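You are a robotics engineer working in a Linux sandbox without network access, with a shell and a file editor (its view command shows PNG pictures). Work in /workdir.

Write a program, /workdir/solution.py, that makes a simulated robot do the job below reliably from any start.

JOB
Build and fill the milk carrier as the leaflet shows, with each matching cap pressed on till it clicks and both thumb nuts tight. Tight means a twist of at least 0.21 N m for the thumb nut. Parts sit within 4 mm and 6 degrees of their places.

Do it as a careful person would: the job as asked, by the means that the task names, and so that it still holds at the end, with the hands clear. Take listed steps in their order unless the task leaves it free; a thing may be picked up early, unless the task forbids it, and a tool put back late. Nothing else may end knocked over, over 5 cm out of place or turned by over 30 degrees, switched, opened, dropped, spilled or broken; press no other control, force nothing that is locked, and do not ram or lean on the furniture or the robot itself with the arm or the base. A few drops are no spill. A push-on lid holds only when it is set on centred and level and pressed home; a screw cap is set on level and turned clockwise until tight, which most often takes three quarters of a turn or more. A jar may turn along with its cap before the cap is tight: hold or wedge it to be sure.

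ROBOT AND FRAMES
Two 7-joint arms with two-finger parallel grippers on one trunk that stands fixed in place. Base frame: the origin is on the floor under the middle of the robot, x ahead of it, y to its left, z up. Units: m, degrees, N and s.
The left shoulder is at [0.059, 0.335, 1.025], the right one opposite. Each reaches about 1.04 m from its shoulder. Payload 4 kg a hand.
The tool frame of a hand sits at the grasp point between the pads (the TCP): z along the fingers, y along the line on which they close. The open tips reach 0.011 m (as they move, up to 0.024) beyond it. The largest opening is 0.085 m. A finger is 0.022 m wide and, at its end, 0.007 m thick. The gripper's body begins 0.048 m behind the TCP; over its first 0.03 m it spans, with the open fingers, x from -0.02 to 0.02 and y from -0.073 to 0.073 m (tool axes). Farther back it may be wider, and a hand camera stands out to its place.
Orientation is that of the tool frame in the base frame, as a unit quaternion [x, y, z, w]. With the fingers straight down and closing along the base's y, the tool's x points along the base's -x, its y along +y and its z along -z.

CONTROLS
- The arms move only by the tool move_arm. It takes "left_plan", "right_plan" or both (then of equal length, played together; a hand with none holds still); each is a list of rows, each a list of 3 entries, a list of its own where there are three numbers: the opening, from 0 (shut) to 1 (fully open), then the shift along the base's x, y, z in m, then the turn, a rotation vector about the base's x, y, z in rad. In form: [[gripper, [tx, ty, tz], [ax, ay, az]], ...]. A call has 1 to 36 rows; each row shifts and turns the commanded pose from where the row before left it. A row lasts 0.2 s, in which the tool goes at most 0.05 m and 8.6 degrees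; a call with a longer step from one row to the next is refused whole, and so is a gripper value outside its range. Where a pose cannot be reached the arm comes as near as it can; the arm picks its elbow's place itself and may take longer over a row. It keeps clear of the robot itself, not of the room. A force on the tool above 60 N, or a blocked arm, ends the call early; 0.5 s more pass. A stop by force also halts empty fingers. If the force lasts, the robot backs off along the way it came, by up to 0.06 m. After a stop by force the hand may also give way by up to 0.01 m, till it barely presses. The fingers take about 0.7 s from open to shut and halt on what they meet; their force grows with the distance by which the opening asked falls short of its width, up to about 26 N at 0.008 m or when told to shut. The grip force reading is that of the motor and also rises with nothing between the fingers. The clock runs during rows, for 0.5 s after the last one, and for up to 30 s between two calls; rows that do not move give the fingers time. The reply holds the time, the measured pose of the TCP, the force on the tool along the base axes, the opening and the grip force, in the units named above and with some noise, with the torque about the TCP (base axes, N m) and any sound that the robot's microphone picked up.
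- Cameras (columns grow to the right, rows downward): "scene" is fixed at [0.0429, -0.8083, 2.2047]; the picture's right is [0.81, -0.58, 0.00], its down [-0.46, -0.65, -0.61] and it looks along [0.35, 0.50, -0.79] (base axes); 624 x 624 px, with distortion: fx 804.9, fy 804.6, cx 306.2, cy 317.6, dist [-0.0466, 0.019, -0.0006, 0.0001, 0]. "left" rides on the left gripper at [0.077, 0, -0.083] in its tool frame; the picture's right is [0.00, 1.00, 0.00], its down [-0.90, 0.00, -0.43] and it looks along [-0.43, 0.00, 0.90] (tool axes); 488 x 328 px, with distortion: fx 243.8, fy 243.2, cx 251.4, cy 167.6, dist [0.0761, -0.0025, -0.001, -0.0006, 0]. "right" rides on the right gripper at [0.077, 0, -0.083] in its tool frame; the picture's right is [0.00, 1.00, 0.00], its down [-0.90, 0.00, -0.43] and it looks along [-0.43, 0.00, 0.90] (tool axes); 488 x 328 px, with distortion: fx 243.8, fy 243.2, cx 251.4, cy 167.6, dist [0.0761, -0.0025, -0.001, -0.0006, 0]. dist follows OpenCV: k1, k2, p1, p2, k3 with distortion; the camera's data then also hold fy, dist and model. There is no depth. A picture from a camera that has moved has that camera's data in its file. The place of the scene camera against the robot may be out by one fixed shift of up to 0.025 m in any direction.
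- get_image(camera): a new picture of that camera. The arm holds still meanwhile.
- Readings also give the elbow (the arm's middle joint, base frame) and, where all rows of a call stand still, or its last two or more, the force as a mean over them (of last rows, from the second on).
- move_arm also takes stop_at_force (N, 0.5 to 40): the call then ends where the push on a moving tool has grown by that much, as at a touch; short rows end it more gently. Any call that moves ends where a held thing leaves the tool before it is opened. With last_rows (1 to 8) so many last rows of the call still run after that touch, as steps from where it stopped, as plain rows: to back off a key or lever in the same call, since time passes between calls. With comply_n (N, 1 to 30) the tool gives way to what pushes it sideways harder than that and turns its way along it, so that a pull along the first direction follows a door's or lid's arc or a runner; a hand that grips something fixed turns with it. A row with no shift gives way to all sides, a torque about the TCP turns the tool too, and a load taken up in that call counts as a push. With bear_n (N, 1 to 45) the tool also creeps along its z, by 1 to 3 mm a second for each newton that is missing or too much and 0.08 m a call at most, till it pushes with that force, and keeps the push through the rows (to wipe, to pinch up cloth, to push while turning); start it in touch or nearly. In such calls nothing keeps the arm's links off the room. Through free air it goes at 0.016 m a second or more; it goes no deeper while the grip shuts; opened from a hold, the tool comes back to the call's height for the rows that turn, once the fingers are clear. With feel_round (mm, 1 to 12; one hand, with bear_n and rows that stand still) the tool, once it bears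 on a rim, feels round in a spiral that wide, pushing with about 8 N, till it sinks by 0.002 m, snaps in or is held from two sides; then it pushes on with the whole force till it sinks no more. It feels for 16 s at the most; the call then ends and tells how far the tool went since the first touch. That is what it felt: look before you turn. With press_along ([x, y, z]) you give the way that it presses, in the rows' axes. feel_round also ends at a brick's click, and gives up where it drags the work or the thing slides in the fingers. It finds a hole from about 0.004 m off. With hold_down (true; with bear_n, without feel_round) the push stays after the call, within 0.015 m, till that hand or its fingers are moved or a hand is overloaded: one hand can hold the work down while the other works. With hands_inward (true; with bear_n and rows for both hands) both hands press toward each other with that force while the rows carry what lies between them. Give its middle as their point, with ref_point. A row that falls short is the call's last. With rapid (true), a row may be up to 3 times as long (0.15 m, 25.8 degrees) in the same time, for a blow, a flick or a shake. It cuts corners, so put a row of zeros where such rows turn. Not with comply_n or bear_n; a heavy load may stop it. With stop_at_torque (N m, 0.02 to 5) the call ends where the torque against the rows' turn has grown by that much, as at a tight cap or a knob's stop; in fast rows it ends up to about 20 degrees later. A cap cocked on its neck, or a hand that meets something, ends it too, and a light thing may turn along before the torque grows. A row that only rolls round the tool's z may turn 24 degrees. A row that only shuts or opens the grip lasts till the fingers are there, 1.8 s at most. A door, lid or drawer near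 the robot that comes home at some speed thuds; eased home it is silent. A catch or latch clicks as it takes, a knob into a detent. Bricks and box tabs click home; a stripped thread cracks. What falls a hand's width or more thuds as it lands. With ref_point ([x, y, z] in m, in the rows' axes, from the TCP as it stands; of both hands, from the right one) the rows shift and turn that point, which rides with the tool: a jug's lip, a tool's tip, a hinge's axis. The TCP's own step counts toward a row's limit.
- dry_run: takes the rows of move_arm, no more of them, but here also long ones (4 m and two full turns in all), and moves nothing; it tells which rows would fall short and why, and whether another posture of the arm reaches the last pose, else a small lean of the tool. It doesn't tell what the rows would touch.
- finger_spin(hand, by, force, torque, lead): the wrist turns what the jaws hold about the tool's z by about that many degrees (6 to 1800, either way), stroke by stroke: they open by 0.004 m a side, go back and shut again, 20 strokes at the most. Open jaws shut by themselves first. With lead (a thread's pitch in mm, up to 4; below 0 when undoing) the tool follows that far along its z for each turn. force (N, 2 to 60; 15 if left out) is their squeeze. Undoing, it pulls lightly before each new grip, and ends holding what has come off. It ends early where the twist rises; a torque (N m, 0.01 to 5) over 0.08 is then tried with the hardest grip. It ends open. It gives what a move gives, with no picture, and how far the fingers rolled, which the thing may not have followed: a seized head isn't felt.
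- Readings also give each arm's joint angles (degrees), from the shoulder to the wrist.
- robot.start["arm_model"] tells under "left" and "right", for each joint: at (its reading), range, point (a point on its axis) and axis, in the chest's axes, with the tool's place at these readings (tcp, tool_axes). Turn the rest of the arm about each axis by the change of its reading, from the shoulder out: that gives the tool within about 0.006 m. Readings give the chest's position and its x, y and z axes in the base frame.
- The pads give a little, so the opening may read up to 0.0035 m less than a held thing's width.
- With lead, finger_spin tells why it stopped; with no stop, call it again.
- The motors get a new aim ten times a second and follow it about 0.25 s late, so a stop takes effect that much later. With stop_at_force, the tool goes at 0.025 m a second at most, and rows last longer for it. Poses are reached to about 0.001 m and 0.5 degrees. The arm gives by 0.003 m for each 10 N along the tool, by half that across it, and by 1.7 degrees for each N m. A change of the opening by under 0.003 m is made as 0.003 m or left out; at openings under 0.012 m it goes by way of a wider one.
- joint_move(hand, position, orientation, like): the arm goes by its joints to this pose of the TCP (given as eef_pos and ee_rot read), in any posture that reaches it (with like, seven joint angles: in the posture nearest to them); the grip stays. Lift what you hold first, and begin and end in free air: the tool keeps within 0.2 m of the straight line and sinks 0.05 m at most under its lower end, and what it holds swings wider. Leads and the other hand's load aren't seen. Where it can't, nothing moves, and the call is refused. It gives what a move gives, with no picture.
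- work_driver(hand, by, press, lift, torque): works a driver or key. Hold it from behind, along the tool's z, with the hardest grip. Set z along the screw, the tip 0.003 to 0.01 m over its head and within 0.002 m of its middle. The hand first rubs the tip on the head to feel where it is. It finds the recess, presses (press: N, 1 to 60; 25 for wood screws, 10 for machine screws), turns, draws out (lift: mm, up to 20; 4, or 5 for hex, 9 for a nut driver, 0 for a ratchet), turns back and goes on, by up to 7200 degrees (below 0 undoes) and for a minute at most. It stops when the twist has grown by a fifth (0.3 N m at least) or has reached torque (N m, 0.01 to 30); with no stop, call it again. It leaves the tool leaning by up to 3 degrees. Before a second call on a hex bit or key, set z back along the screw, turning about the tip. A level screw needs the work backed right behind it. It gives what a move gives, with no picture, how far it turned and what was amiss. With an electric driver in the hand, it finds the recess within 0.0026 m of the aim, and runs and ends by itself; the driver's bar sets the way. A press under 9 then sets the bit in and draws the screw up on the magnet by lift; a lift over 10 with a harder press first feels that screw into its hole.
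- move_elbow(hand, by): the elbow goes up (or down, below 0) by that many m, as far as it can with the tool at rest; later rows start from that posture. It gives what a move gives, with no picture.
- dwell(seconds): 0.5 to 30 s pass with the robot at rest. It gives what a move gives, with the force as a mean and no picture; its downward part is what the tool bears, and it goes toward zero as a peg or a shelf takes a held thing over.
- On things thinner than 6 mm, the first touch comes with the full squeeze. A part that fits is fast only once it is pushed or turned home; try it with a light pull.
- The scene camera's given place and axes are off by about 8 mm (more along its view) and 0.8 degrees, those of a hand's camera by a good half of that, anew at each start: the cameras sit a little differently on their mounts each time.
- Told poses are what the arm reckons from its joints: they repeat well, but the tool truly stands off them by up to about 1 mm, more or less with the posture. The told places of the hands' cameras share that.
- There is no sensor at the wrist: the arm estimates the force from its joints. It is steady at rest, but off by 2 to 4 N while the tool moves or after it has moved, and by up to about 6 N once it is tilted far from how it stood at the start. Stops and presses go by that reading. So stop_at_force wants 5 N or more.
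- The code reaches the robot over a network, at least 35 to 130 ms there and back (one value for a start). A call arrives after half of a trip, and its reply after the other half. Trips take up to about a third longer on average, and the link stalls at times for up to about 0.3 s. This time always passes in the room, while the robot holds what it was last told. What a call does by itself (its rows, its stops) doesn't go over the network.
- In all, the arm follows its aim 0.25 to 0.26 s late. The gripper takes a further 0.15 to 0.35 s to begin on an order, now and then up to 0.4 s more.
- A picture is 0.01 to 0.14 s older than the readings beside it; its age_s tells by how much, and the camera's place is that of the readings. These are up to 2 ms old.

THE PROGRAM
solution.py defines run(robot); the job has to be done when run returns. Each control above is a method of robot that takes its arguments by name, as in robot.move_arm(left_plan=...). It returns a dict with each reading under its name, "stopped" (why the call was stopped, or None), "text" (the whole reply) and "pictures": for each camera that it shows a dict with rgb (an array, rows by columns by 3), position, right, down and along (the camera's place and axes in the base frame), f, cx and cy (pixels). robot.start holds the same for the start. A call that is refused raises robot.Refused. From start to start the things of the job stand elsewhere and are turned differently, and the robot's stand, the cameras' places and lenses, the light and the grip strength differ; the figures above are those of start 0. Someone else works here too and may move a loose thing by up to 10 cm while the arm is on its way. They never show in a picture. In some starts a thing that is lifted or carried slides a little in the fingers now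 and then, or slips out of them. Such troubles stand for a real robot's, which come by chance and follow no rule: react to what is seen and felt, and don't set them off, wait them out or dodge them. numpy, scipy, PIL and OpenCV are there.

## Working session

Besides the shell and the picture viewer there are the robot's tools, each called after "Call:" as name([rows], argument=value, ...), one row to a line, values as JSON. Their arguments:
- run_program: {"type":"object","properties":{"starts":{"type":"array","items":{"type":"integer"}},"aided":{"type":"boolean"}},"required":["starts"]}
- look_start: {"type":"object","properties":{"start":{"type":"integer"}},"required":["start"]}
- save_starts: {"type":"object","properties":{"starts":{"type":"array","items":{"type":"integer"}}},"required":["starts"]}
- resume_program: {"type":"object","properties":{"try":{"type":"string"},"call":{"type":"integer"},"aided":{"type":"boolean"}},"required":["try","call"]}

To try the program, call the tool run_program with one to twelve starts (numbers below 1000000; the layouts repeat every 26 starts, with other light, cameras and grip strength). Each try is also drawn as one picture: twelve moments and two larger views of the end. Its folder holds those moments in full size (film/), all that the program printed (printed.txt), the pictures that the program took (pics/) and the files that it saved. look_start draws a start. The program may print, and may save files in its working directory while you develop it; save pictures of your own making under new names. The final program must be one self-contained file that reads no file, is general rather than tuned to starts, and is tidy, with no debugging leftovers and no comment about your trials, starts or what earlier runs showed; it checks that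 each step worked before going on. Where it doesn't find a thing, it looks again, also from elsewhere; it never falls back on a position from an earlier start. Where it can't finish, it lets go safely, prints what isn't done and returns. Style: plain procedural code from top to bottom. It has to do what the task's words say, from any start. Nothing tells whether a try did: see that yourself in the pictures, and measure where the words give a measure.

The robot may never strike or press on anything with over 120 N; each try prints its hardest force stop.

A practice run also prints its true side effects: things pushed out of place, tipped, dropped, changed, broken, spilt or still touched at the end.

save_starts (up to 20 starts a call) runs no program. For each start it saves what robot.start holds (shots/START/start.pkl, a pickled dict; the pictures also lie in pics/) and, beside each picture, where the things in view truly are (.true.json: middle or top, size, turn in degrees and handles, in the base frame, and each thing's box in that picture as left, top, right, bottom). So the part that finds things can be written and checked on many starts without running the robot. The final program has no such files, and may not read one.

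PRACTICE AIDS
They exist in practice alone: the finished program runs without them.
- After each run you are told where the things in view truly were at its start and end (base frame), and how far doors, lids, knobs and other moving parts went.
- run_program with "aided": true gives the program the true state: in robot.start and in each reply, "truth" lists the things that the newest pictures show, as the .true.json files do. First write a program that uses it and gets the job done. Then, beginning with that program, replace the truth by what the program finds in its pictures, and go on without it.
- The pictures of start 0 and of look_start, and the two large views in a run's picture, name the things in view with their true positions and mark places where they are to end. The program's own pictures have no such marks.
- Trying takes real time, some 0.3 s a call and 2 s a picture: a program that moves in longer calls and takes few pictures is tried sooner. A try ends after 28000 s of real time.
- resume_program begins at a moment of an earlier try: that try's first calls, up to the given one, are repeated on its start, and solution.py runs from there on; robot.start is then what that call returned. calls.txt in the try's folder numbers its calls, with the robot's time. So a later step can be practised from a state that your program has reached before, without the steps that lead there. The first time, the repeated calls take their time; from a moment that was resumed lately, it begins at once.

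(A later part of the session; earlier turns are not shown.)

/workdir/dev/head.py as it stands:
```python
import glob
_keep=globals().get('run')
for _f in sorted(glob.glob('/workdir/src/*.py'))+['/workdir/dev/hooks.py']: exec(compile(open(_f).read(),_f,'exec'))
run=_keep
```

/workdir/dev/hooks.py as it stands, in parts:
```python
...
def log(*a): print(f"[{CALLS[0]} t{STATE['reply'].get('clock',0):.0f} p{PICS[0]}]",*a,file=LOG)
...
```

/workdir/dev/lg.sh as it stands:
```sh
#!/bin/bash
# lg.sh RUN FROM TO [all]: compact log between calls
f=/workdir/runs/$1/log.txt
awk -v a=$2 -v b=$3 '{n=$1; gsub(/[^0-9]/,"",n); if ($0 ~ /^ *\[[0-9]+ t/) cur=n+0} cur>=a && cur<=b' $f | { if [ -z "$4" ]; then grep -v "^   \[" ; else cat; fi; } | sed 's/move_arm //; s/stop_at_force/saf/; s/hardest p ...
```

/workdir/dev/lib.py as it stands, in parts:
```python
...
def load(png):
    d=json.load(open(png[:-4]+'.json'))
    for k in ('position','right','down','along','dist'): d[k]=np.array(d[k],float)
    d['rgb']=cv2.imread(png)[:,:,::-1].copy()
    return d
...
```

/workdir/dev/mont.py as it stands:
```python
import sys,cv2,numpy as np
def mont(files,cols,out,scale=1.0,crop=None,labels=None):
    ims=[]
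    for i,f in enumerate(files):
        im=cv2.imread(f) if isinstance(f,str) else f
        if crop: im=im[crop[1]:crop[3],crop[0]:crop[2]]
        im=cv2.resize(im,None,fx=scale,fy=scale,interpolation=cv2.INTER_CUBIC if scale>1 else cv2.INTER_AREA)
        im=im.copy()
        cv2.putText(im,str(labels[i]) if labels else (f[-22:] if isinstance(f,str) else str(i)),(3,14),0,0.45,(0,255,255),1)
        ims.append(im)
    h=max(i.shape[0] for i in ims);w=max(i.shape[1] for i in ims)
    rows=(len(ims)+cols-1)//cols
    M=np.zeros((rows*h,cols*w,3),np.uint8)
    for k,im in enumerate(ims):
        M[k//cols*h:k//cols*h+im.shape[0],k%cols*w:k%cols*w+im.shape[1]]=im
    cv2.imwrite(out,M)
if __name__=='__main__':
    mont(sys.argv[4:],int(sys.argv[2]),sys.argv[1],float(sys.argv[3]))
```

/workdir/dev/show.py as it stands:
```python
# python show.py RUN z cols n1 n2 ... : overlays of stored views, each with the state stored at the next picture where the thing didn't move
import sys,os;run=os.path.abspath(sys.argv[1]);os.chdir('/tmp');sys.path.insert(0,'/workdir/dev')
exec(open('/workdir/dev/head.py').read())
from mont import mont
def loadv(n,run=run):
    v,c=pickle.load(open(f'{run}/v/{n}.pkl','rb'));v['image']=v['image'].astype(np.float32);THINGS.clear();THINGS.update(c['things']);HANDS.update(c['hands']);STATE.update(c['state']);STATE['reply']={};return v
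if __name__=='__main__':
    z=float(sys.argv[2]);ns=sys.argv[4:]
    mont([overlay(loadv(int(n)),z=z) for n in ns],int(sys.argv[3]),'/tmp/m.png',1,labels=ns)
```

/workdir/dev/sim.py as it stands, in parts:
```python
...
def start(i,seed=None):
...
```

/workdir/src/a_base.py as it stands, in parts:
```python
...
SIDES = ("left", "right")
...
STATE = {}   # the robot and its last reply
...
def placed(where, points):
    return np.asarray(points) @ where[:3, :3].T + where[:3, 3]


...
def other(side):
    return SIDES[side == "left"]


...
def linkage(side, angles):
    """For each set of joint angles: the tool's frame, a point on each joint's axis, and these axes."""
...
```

View /workdir/runs/042_start6/film.png

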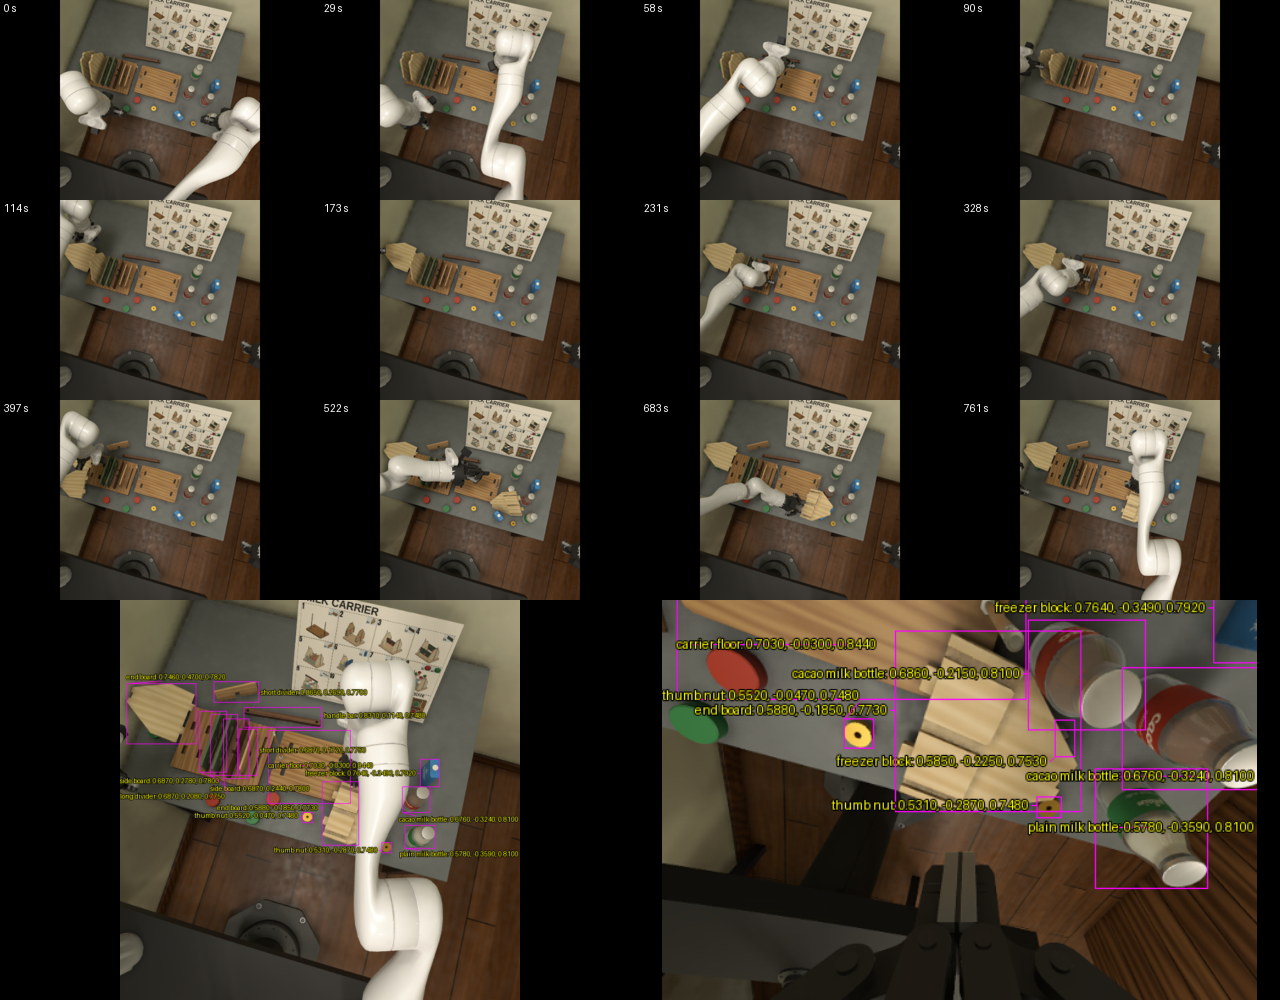

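```bash
cd /workdir && bash dev/lg.sh 042_start6 177 201 a; echo; bash dev/lg.sh 042_start6 233 290 a | grep -v "^   .* op0 "; echo;  bash dev/lg.sh 042_start19 154 256 a | grep -v "^   .* op0 " 
```

```text
[177 t447 p56] leans [('side board 1',-5)]
[177 t447 p56] LOOKED end board 1 True merit 0.27 [574.4,381.1,770] rot[-99.7,-7.7,2.8] views 52 56 46s
[177 t447 p56] plan aside end board 1 ['left','right'] 18s
[177 t447 p56] TAKE end board 1 left -0.1 grip [-40,-12,-28.3] rot[-23.5,-23.5,-87.8] to pass
   [178 t478] joint_move left 0 {'hand': 'left','like': [0,31,22,75,-11,75,10]} pos[567,439.8,992.6] F[-0.2,1.4,-1.1] op0 j[0,32,22,75,-12,75,10]   {'stops so far': '1,th
   [179 t479] joint_move left 0 {'hand': 'left','like': [-4,31,14,75,-8,75,7]} pos[567,439.9,992.6] F[0.6,0.8,-0.3] op0 j[-4,31,14,75,-7,75,7]   {'stops so far': '1,the h
   [180 t482] left 12 {} pos[541.6,329.4,938.3] F[-0.4,0.8,-0.9] op43.7 j[59,54,64,88,-1,65,-98]   {'stops so far': '1,the hardest at 60 N'}
   [181 t483] joint_move left 0 {'hand': 'left','like': [57,52,58,89,5,64,-103]} pos[541.6,329.3,938] F[-0.5,1.9,-1.3] op43.7 j[57,52,58,88,4,65,-102]   {'stops so far': 
   [182 t484] joint_move left 0 {'hand': 'left','like': [54,49,52,88,10,65,-107]} pos[541.4,329.7,938.3] F[0.8,0.9,-1.3] op43.7 j[54,49,52,88,10,66,-107]   {'stops so far
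   [183 t485] joint_move left 0 {'hand': 'left','like': [52,47,46,88,15,66,-112]} pos[541.7,329.5,938.3] F[0,1,-1.1] op43.7 j[52,47,47,88,14,66,-111]   {'stops so far': '
   [184 t486] left 2 {} pos[539,320.3,934.2] F[-0.7,0.8,-1.4] op43.7 j[51,53,48,82,12,74,-115]   {'stops so far': '1,the hardest at 60 N'}
   [186 t488] left 4 {} pos[539.6,321,810] F[-1.1,1.8,-1.7] op43.7 j[49,64,44,84,7,64,-121]   {'stops so far': '1,the hardest at 60 N'}
[187 t488 p58] align end board 1 [58] 0.003 share 0.51 d [0.3,-0.1,0.7] rot[0,-0.1,0]
   [188 t490] left 10 {'saf': 8} pos[537.2,351.3,785.4] F[-1.5,1.6,-0.9] op43.7 j[47,66,44,87,7,58,-121]   {'stops so far': '1,the hardest at 60 N'}
   [189 t492] left 2 {} pos[537.3,351.2,785.4] F[-1.4,2.1,0.3] op24 j[47,66,44,87,7,58,-121]   {'stops so far': '1,the hardest at 60 N'}
   [190 t493] left 4 {'saf': 20} pos[537.3,351.1,805.4] F[-1,1.8,-2.5] op24 j[47,64,44,87,8,60,-120]   {'stops so far': '1,the hardest at 60 N'}
[190 t493 p58] took True
[190 t493 p58] HAND OVER end board 1 right at [590.8,-156.9,882.3] rot[-12.5,91.7,-151.8] grip [-21.4,0,136.7] rot[0,-174,0]
[191 t493 p59] route 4.5s
   [192 t502] joint_move left 0 {'hand': 'left','like': [45,62,38,87,14,60,-125]} pos[537.1,351.6,805.2] F[-0.8,1.5,-2] op24 j[45,62,39,87,14,60,-125]   {'stops so far': 
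   [193 t505] left 12 {} pos[607.2,316.6,958.3] F[-1.1,0.9,-2.5] op24 j[45,46,40,79,18,66,-110]   {'stops so far': '1,the hardest at 60 N'}
   [194 t506] joint_move left 0 {'hand': 'left','like': [48,48,46,79,13,65,-106]} pos[607.2,316.5,958.2] F[-0.9,1.1,-3.8] op24 j[48,48,46,80,14,65,-106]   {'stops so far'
   [195 t507] joint_move left 0 {'hand': 'left','like': [51,50,53,80,8,64,-102]} pos[607.1,316.3,958.2] F[-1.9,2.1,-3] op24 j[51,50,52,80,8,64,-102]   {'stops so far': '1
   [196 t510] left 12 {} pos[683.8,279.2,1125.5] F[0.2,1.5,-2.7] op24 j[41,41,46,53,6,79,-82]   {'stops so far': '1,the hardest at 60 N'}
   [197 t511] joint_move left 0 {'hand': 'left','like': [44,42,54,53,1,79,-79]} pos[683.9,278.4,1125.9] F[-0.4,1.2,-2.8] op24 j[43,42,52,53,2,79,-80]   {'stops so far': '
   [198 t514] left 12 {} pos[681.5,194,1164.6] F[0.7,0.9,-1.8] op24 j[40,32,39,54,-5,75,-54]   {'stops so far': '1,the hardest at 60 N'}
   [199 t518] left 12 {} pos[635,69.1,1112.7] F[1.3,0.7,-2.1] op24 j[35,26,21,68,-16,62,-17]   {'stops so far': '1,the hardest at 60 N'}
   [200 t521] left 12 {} pos[653.1,-70.3,1096.8] F[0.7,0.2,0.6] op0 j[5,33,-21,86,-68,31,64]  stopped in row 12 (left hand): the held thing left the tool; the commanded  
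[200 t521 p59] DROPPED end board 1 [641.4,-120.3,1102.5] rot[-73.4,106.9,-115.3] floor [703.4,-30.7,756] rot[0,0,0] thud
[201 t522 p59] CHECKPOINT 201 dropped

[233 t614 p70] LOOKED end board 1 True merit 0.18 [632.6,-281,838] rot[-76.9,115.6,76.2] views 66 70 48s
[233 t614 p70] plan aside end board 1 ['left','right'] 13s
[233 t614 p70] TAKE end board 1 left -7.1 grip [-40,17,-13] rot[69.3,69.3,-69.3] to pass
   [235 t650] left 12 {} pos[585.6,-183.1,961.3] F[1.1,0.2,0.2] op42.8 j[74,50,27,70,37,43,-30]   {'stops so far': '1,the hardest at 60 N'}
   [236 t651] left 3 {} pos[604.3,-266.7,948.8] F[0.2,0.1,-0.2] op42.8 j[77,59,31,62,43,37,-34]   {'stops so far': '1,the hardest at 60 N'}
   [238 t652] left 3 {} pos[605.1,-266.7,901.4] F[1,-0.6,0.2] op42.8 j[78,64,34,63,44,33,-41]   {'stops so far': '1,the hardest at 60 N'}
[239 t652 p72] align end board 1 [72] 0.003 share 0.55 d [-0.2,0.2,0.5] rot[0.6,-0.4,0.4]
   [240 t655] left 12 {'saf': 8} pos[639.2,-267.2,880.1] F[1.1,0.3,1.3] op42.8 j[74,67,33,59,44,30,-39]   {'stops so far': '1,the hardest at 60 N'}
   [241 t656] left 2 {} pos[639.2,-267.1,880.5] F[0.8,0.7,2.1] op24 j[74,67,33,59,44,30,-39]   {'stops so far': '1,the hardest at 60 N'}
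   [242 t658] left 4 {'saf': 20} pos[639,-268.2,900.3] F[0.5,0,-1.2] op24 j[74,65,32,59,43,32,-37]   {'stops so far': '1,the hardest at 60 N'}
[242 t658 p72] took True
[242 t658 p72] HAND OVER end board 1 right at [595.7,-107.3,796.4] rot[45.7,-8.3,-2.3] grip [21.4,0,136.7] rot[179.8,0,9.4]
   [244 t665] left 12 {} pos[654.7,-238.3,1069] F[1.7,0.4,-0.9] op24 j[62,48,16,55,37,40,-8]   {'stops so far': '1,the hardest at 60 N'}
   [245 t673] left 36 {} pos[491.4,-48.2,991.5] F[0,2,-0.8] op24 j[26,28,-1,89,-35,52,-60]   {'stops so far': '1,the hardest at 60 N'}
   [246 t679] left 24 {} pos[557.5,-83.7,792.8] F[0.6,0.5,-1] op24 j[15,56,-12,89,-63,35,-49]   {'stops so far': '1,the hardest at 60 N'}
[248 t679 p75] route 2.1s
   [253 t690] right 12 {} pos[531.2,-297,967.4] F[-0.3,0.7,1.5] op30 j[5,29,-6,84,10,72,-25]   {'stops so far': '1,the hardest at 60 N'}
   [254 t693] right 12 {} pos[521.8,-452.4,1101.4] F[-0.2,2.6,0.4] op30 j[-45,31,-12,69,-33,95,41]   {'stops so far': '1,the hardest at 60 N'}
   [255 t696] right 12 {} pos[588.1,-234.1,915.9] F[0.6,-3.6,5.1] op30.4 j[-27,39,-18,100,-51,49,46]   {'stops so far': '1,the hardest at 60 N'}
   [258 t700] right 15 {'saf': 8} pos[592.4,-246.7,888.7] F[1.7,2.8,1] op30 j[-33,48,-21,99,-55,51,54]  stopped in row 8 
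   [259 t701] right 2 {} pos[592.6,-246.8,888.8] F[1.5,3.4,1] op30 j[-33,48,-21,99,-55,51,54]   {'stops so far': '1,the hardest at 60 N'}
   [260 t703] right 5 {} pos[583.1,-278.2,911.3] F[1.3,3.6,0.2] op30 j[-36,45,-20,98,-52,56,52]   {'stops so far': '1,the hardest at 60 N'}
   [263 t706] left 4 {} pos[559.6,-77.1,787.5] F[0.7,0.8,0.1] op24 j[8,60,-18,89,-68,37,-39]   {'stops so far': '1,the hardest at 60 N'}
   [264 t707] left 2 {} pos[558.7,-77.1,807.2] F[1.4,1.3,-0.7] op24 j[8,58,-17,90,-67,38,-42]   {'stops so far': '1,the hardest at 60 N'}
   [265 t708] left 4 {} pos[556.9,-86.6,793.5] F[1.1,1.3,-0.2] op24 j[8,60,-19,89,-69,37,-38]   {'stops so far': '1,the hardest at 60 N'}
[265 t708 p79] route 1.7s
   [266 t715] right 25 {} pos[587.9,-241.3,921.3] F[0.1,0.9,1.5] op30 j[-29,39,-20,100,-49,48,44]   {'stops so far': '1,the hardest at 60 N'}
   [269 t720] right 15 {'saf': 8} pos[592.4,-256.7,896.1] F[0.2,2.8,1.3] op30 j[-35,48,-23,98,-52,52,53]  stopped in row 8 
   [270 t721] right 2 {} pos[592.7,-257.3,896.1] F[0,2.9,1.4] op30 j[-35,48,-23,98,-52,52,53]   {'stops so far': '1,the hardest at 60 N'}
   [271 t723] right 5 {} pos[582.2,-288.8,918.3] F[1,2.9,0.1] op30 j[-38,45,-22,96,-50,58,51]   {'stops so far': '1,the hardest at 60 N'}
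   [272 t726] right 14 {} pos[447.6,-475.2,1039.9] F[-0.3,1.2,1.5] op30 j[-20,15,0,90,0,75,1]   {'stops so far': '1,the hardest at 60 N'}
   [273 t728] left 14 {'saf': 8} pos[558.8,-82.4,768] F[1.1,0.7,2.6] op24 j[8,62,-18,89,-69,35,-37]  stopped in row 9 
   [274 t730] left 2 {} pos[559.1,-81.5,768.1] F[1.5,0.8,1.4] op31.6 j[8,62,-18,89,-69,35,-36]   {'stops so far': '1,the hardest at 60 N'}
   [275 t732] left 5 {} pos[557.8,-50.6,791] F[0.5,0.7,0.6] op31.6 j[4,59,-18,92,-68,38,-37]   {'stops so far': '1,the hardest at 60 N'}
   [276 t737] left 23 {} pos[472,323.6,1039.1] F[0.2,1,0.4] op31.6 j[-3,15,-5,91,1,74,0]   {'stops so far': '1,the hardest at 60 N'}

[154 t396 p50] leans [('short divider 2',10)]
[154 t396 p50] LOOKED end board 1 True merit 0.25 [697.3,-243.3,756.3] rot[-89.2,-2.2,6.3] views 46 50 43s
[154 t396 p50] plan aside end board 1 ['right','left'] 17s
[154 t396 p50] TAKE end board 1 right -4.2 grip [40,-19,-19.2] rot[-58.1,-58.1,-75.7] to pass
   [155 t430] right 12 {} pos[742.8,-269.5,936.4] F[0.7,0.2,-0.2] op30.7 j[-5,62,-15,26,-3,92,93]   
   [157 t431] right 4 {} pos[742.4,-269.6,811] F[-0.1,0.3,0] op30.7 j[-5,71,-14,30,-2,84,95]   
[158 t431 p52] align end board 1 [52] 0.003 share 0.49 d [-1.2,0.1,-0.1] rot[0,-0.2,0]
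[158 t431 p52] FIND AGAIN end board 1
[171 t452 p57] leans [('short divider 2',10)]
[171 t452 p57] LOOKED end board 1 True merit 0.24 [697.3,-243.6,754.8] rot[-88,-2.1,6.3] views 53 57 44s
[171 t452 p57] took False
[171 t452 p57] plan aside end board 1 ['right','left'] 14s
[171 t452 p57] TAKE end board 1 right -5.3 grip [40,-19,-19.2] rot[-58.1,-58.1,-75.7] to pass
   [172 t486] right 12 {} pos[742.9,-271.4,936.7] F[-0.9,1,-0.4] op30.7 j[-3,62,-3,27,-14,92,97]   
   [174 t487] right 4 {} pos[742.9,-271.3,809.6] F[-0.9,1.7,0.2] op30.7 j[-3,71,-1,30,-16,84,100]   
[175 t487 p59] align end board 1 [59] 0.003 share 0.51 d [0,0,-0.1] rot[0,-0.1,0]
   [176 t490] right 10 {'saf': 8} pos[739.6,-259.4,771] F[1,0.2,-0.5] op30.7 j[-2,72,-1,34,-16,79,100]   
   [177 t492] right 2 {} pos[739.7,-259.4,771.3] F[1,0.3,-0.3] op24.1 j[-2,72,-1,34,-16,79,100]   
   [178 t494] right 4 {'saf': 20} pos[739.1,-258.9,791.2] F[1,0.4,-2.2] op24.1 j[-2,71,-1,34,-15,81,100]   
[178 t494 p59] took True
[178 t494 p59] HAND OVER end board 1 left at [620.8,-329.3,882.4] rot[-30.5,1.2,-17.5] grip [-33.9,0,135.9] rot[176.1,0,37.4]
   [180 t501] right 20 {} pos[651.5,-365.6,873.8] F[-2.9,-1.6,-2.4] op24.1 j[-48,82,-33,65,-50,82,138]   
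   [183 t506] left 12 {} pos[590.2,-228.9,1029.1] F[0.3,-1.2,2] op30 j[53,42,25,64,-46,46,-4]   
   [184 t508] left 3 {} pos[589.9,-228.7,1028.7] F[0.3,-1,1.6] op30 j[53,42,25,64,-46,46,-4]   
   [186 t512] left 10 {'saf': 8} pos[601.7,-250.8,997.6] F[-1,-0.1,1.4] op30 j[53,47,26,60,-48,45,-4]   
   [188 t515] left 2 {} pos[601.8,-250.8,997.5] F[-1,-0.1,1.4] op18.1 j[53,47,26,60,-48,45,-4]   
   [189 t516] left 5 {} pos[590,-227.3,1027.8] F[0.1,-0.6,2.6] op18.1 j[53,42,26,64,-46,46,-4]   
   [192 t519] left 2 {} pos[590.1,-227.4,1027.8] F[0.1,-0.7,2.6] op30 j[53,42,26,64,-46,46,-4]   
   [194 t524] left 10 {'saf': 8} pos[602.2,-251.1,997.8] F[0.3,-0.2,1.5] op30 j[53,47,25,60,-47,45,-5]   
   [196 t526] left 2 {} pos[602.1,-251,997.6] F[0,-0.7,2.3] op18.1 j[53,47,24,61,-48,44,-4]   
   [197 t528] left 5 {} pos[589.9,-228.2,1028.2] F[1.2,-1.2,-0.1] op18.1 j[53,42,25,64,-46,45,-4]   
[197 t528 p66] PUT DOWN [697.3,-243.7,754.8] rot[-88,-2.1,6.3]
   [198 t531] left 10 {} pos[309.7,5.1,1040.6] F[1.4,-0.1,1.4] op18.1 j[72,15,25,91,-6,75,8]   
   [199 t536] right 19 {} pos[739.5,-262.2,803.5] F[-0.4,2.6,-2.1] op24.1 j[-10,76,-10,27,-22,88,104]   
   [201 t538] right 7 {'saf': 8} pos[739.3,-262.3,776.5] F[0.6,0.5,-1.8] op24.1 j[-10,78,-10,28,-22,85,106]   
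   [202 t540] right 5 {'saf': 8} pos[739.9,-262.8,767.2] F[-0.6,-0.3,-1.3] op24.1 j[-10,78,-10,28,-22,85,106]   
   [203 t541] right 2 {} pos[739.2,-262.7,767.8] F[-0.8,-0.3,0] op31.1 j[-10,78,-10,28,-22,84,106]   
   [204 t542] right 5 {} pos[742.4,-284.4,801.3] F[-0.5,1.4,0.2] op31.1 j[-12,78,-10,23,-21,90,105]   
[217 t563 p72] leans [('short divider 2',10)]
[217 t563 p72] LOOKED end board 1 True merit 0.24 [694.8,-237.3,755.2] rot[-88.9,-1.5,6.3] views 68 72 42s
[217 t563 p72] handed False
[217 t563 p72] plan aside end board 1 ['right','left'] 16s
[217 t563 p72] TAKE end board 1 right -0.1 grip [40,-19,-19.2] rot[-58.1,-58.1,-75.7] to pass
   [218 t596] right 12 {} pos[729.9,-264,936.2] F[-0.1,0.3,0] op42.9 j[0,61,9,28,-23,94,98]   
   [220 t598] right 4 {} pos[739.7,-263.8,809.2] F[1.4,2.4,-1] op42.9 j[1,70,10,32,-25,85,101]   
[221 t598 p74] align end board 1 [74] 0.003 share 0.58 d [-2,0.1,0.2] rot[0,-0.1,0]
   [222 t601] right 10 {'saf': 8} pos[735.2,-252.9,771.7] F[1.1,0.2,0.6] op42.9 j[2,71,10,36,-25,79,102]   
   [223 t602] right 2 {} pos[735.3,-253,772] F[1.4,0.6,0.9] op24.1 j[2,71,10,36,-25,79,103]   
   [224 t604] right 4 {'saf': 20} pos[735.1,-253.2,792.4] F[-0.3,0.8,-3.3] op24.1 j[2,70,10,35,-25,82,102]   
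[224 t604 p74] took True
[224 t604 p74] HAND OVER end board 1 left at [628.7,-360.5,928.4] rot[-30.4,-0.5,-20.2] grip [-43.9,0,135.9] rot[176.1,0,37.4]
   [226 t611] right 22 {} pos[658.6,-398.6,925.4] F[-1.5,-1.9,-2.5] op24.1 j[-44,64,-17,70,-57,81,136]   
   [229 t616] right 8 {} pos[659.4,-399.3,916.7] F[-2.9,-2.2,-2.6] op24.1 j[-46,83,-24,59,-64,95,141]   
   [230 t618] left 10 {} pos[586.4,-255.7,1071.9] F[-0.9,0.1,2.4] op30 j[55,43,28,56,-44,51,-8]   
   [232 t622] left 10 {'saf': 8} pos[599.3,-278.7,1041.6] F[-1.2,1.1,0.4] op30 j[54,48,27,52,-45,50,-8]   
   [233 t624] left 2 {} pos[599.2,-278.9,1041.7] F[-2,0.9,1.1] op10 j[54,47,27,52,-45,49,-8]   
   [234 t625] right 2 {} pos[659.5,-398.9,916.4] F[-3.6,-1.6,-1.4] op31.1 j[-46,83,-24,59,-64,95,141]   
   [235 t627] right 5 {} pos[646.7,-436.1,908.8] F[-2.1,-1.8,-1.2] op31.1 j[-48,84,-24,55,-62,99,138]   
[235 t627 p78] handed True
[235 t627 p78] PUT DOWN [662.5,-219.9,752] rot[0,0,-14.9]
   [236 t635] right 34 {} pos[234,-707,1040.4] F[0.3,-0.3,-0.2] op31.1 j[-44,16,28,90,-8,75,8]   
   [237 t639] left 15 {} pos[620.4,-208.6,921.9] F[2.8,0.6,1.9] op10 j[61,61,42,40,-27,64,-23]   
   [239 t641] left 7 {'saf': 8} pos[620.2,-208.8,894.3] F[-0.5,-0.4,1.9] op10 j[62,62,41,44,-27,61,-22]   
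   [240 t643] left 5 {'saf': 8} pos[620.6,-209,890.3] F[-1,-0.7,6] op10 j[62,62,42,45,-27,59,-22]   
   [241 t644] left 2 {} pos[620.5,-209,890.3] F[-0.8,-1.1,1.3] op18.5 j[62,62,41,45,-27,59,-22]   
   [242 t646] left 5 {} pos[604.3,-204.2,923.2] F[-0.2,-0.4,0.2] op18.5 j[63,58,42,46,-26,61,-22]   
   [243 t650] left 16 {} pos[310,5.3,1039.8] F[-0.9,-1.2,0.9] op18.5 j[78,16,34,92,-9,75,10]   {'heard': 'thud'}
[254 t672 p84] leans [('short divider 2',10)]
[254 t672 p84] LOOKED end board 1 True merit 0.25 [636.7,-256.8,751] rot[-89.7,-8.2,8.2] views 80 84 32s
[255 t703 p84] CHECKPOINT 255 aside
```

```bash
cd /workdir && cat > /tmp/t.py <<'EOF'
exec(open('/workdir/dev/off.py').read())
import glob,re
class RR: start=pickle.load(open('/workdir/shots/0/start.pkl','rb'))
def pts(run):
    out=[]
    for l in open(run+'/log.txt'):
        m=re.match(r'   \[(\d+) t\d+\] move_arm (\w+) .*? pos(\[.*?\]).* j(\[.*?\])',l)
        if m: out.append((int(m[1]),m[2],eval(m[4]),eval(m[3])))
    return out
for run in sorted(glob.glob('/workdir/runs/03[689]_*')):
    if 'DROP' in open(run+'/printed.txt').read(): continue
    c=pickle.load(open(sorted(glob.glob(run+'/v/*.pkl'),key=lambda p:int(p.split('/')[-1][:-4]))[-1],'rb'))[1];T=np.linalg.inv(c['things']['table']['at']);STATE['robot']=RR;o=[]
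    for s in SIDES:
        P=[p for p in pts(run) if p[1]==s];q=np.array([p[2] for p in P],float);w,p,a=linkage(s,q);W=p[:,5];sh=c['hands'][other(s)]['shoulder']
        d=[np.hypot(W[:,0],W[:,1]),np.linalg.norm((W-sh)[:,:2],axis=1),-placed(T,W)[:,1]]
        o+=[s]+['%.2f@%d'%(x.min(),P[np.argmin(x)][0]) for x in d]
    print(run[14:],int(run.split('start')[1])%26,*o)
EOF
OMP_NUM_THREADS=1 python3 /tmp/t.py
```

```text
036_start132 2 left 0.43@20 0.47@121 0.06@366 right 0.41@43 0.55@43 0.44@485
036_start133 3 left 0.36@12 0.47@135 0.08@432 right 0.43@33 0.53@40 0.44@110
036_start138 8 left 0.32@17 0.44@17 0.10@1 right 0.52@15 0.64@15 0.12@303
036_start139 9 left 0.44@21 0.53@116 0.07@396 right 0.41@33 0.50@33 0.53@295
036_start141 11 left 0.33@126 0.41@126 0.06@45 right 0.35@56 0.44@56 0.60@56
036_start142 12 left 0.31@17 0.42@17 0.16@1 right 0.57@354 0.69@18 0.09@303
036_start143 13 left 0.43@12 0.48@135 0.10@453 right 0.43@32 0.57@32 0.44@45
036_start144 14 left 0.41@453 0.31@453 0.12@25 right 0.42@268 0.55@268 0.44@484
036_start145 15 left 0.49@46 0.66@46 0.06@378 right 0.33@2 0.45@2 0.68@2
036_start146 16 left 0.04@59 0.29@35 0.40@10 right 0.34@117 0.61@117 0.73@13
038_start157 1 left 0.42@12 0.52@130 0.10@68 right 0.41@32 0.53@32 0.40@516
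038_start160 4 left 0.44@5 0.50@113 0.07@488 right 0.42@31 0.54@16 0.48@360
038_start161 5 left 0.42@3 0.51@279 0.08@555 right 0.41@49 0.50@32 0.50@339
038_start172 16 left 0.42@12 0.44@103 0.09@373 right 0.42@3 0.57@32 0.45@488
038_start174 18 left 0.43@20 0.48@111 0.07@396 right 0.43@32 0.58@32 0.50@17
038_start176 20 left 0.47@19 0.54@112 0.08@473 right 0.41@31 0.50@31 0.47@523
038_start178 22 left 0.31@16 0.42@16 0.13@1 right 0.52@14 0.66@14 0.10@322
039_start176 20 left 0.43@115 0.45@115 0.08@508 right 0.41@31 0.50@31 0.53@294
039_start179 23 left 0.32@17 0.44@17 0.20@1 right 0.52@15 0.65@18 0.12@354
039_start180 24 left 0.42@131 0.44@131 0.12@27 right 0.41@34 0.50@34 0.49@61
039_start181 25 left 0.31@17 0.42@17 0.18@1 right 0.53@367 0.64@18 0.11@363
039_start182 0 left 0.43@120 0.45@120 0.07@70 right 0.41@31 0.50@31 0.54@317
039_start183 1 left 0.44@134 0.43@134 0.10@405 right 0.34@521 0.38@521 0.44@516
039_start186 4 left 0.44@20 0.41@113 0.08@502 right 0.42@32 0.54@32 0.48@369
039_start187 5 left 0.43@120 0.47@120 0.08@389 right 0.41@31 0.49@31 0.50@316
```

```bash
cd /workdir && python3 dev/show.py runs/042_start19 1.3 3 60 61 62 63 64 65 66 77 78 79 && cp /tmp/m.png /tmp/m1.png; python3 dev/show.py runs/042_start6 1.3 3 73 74 75 76 77 78 79 80 81
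```

```text
(no output)
```

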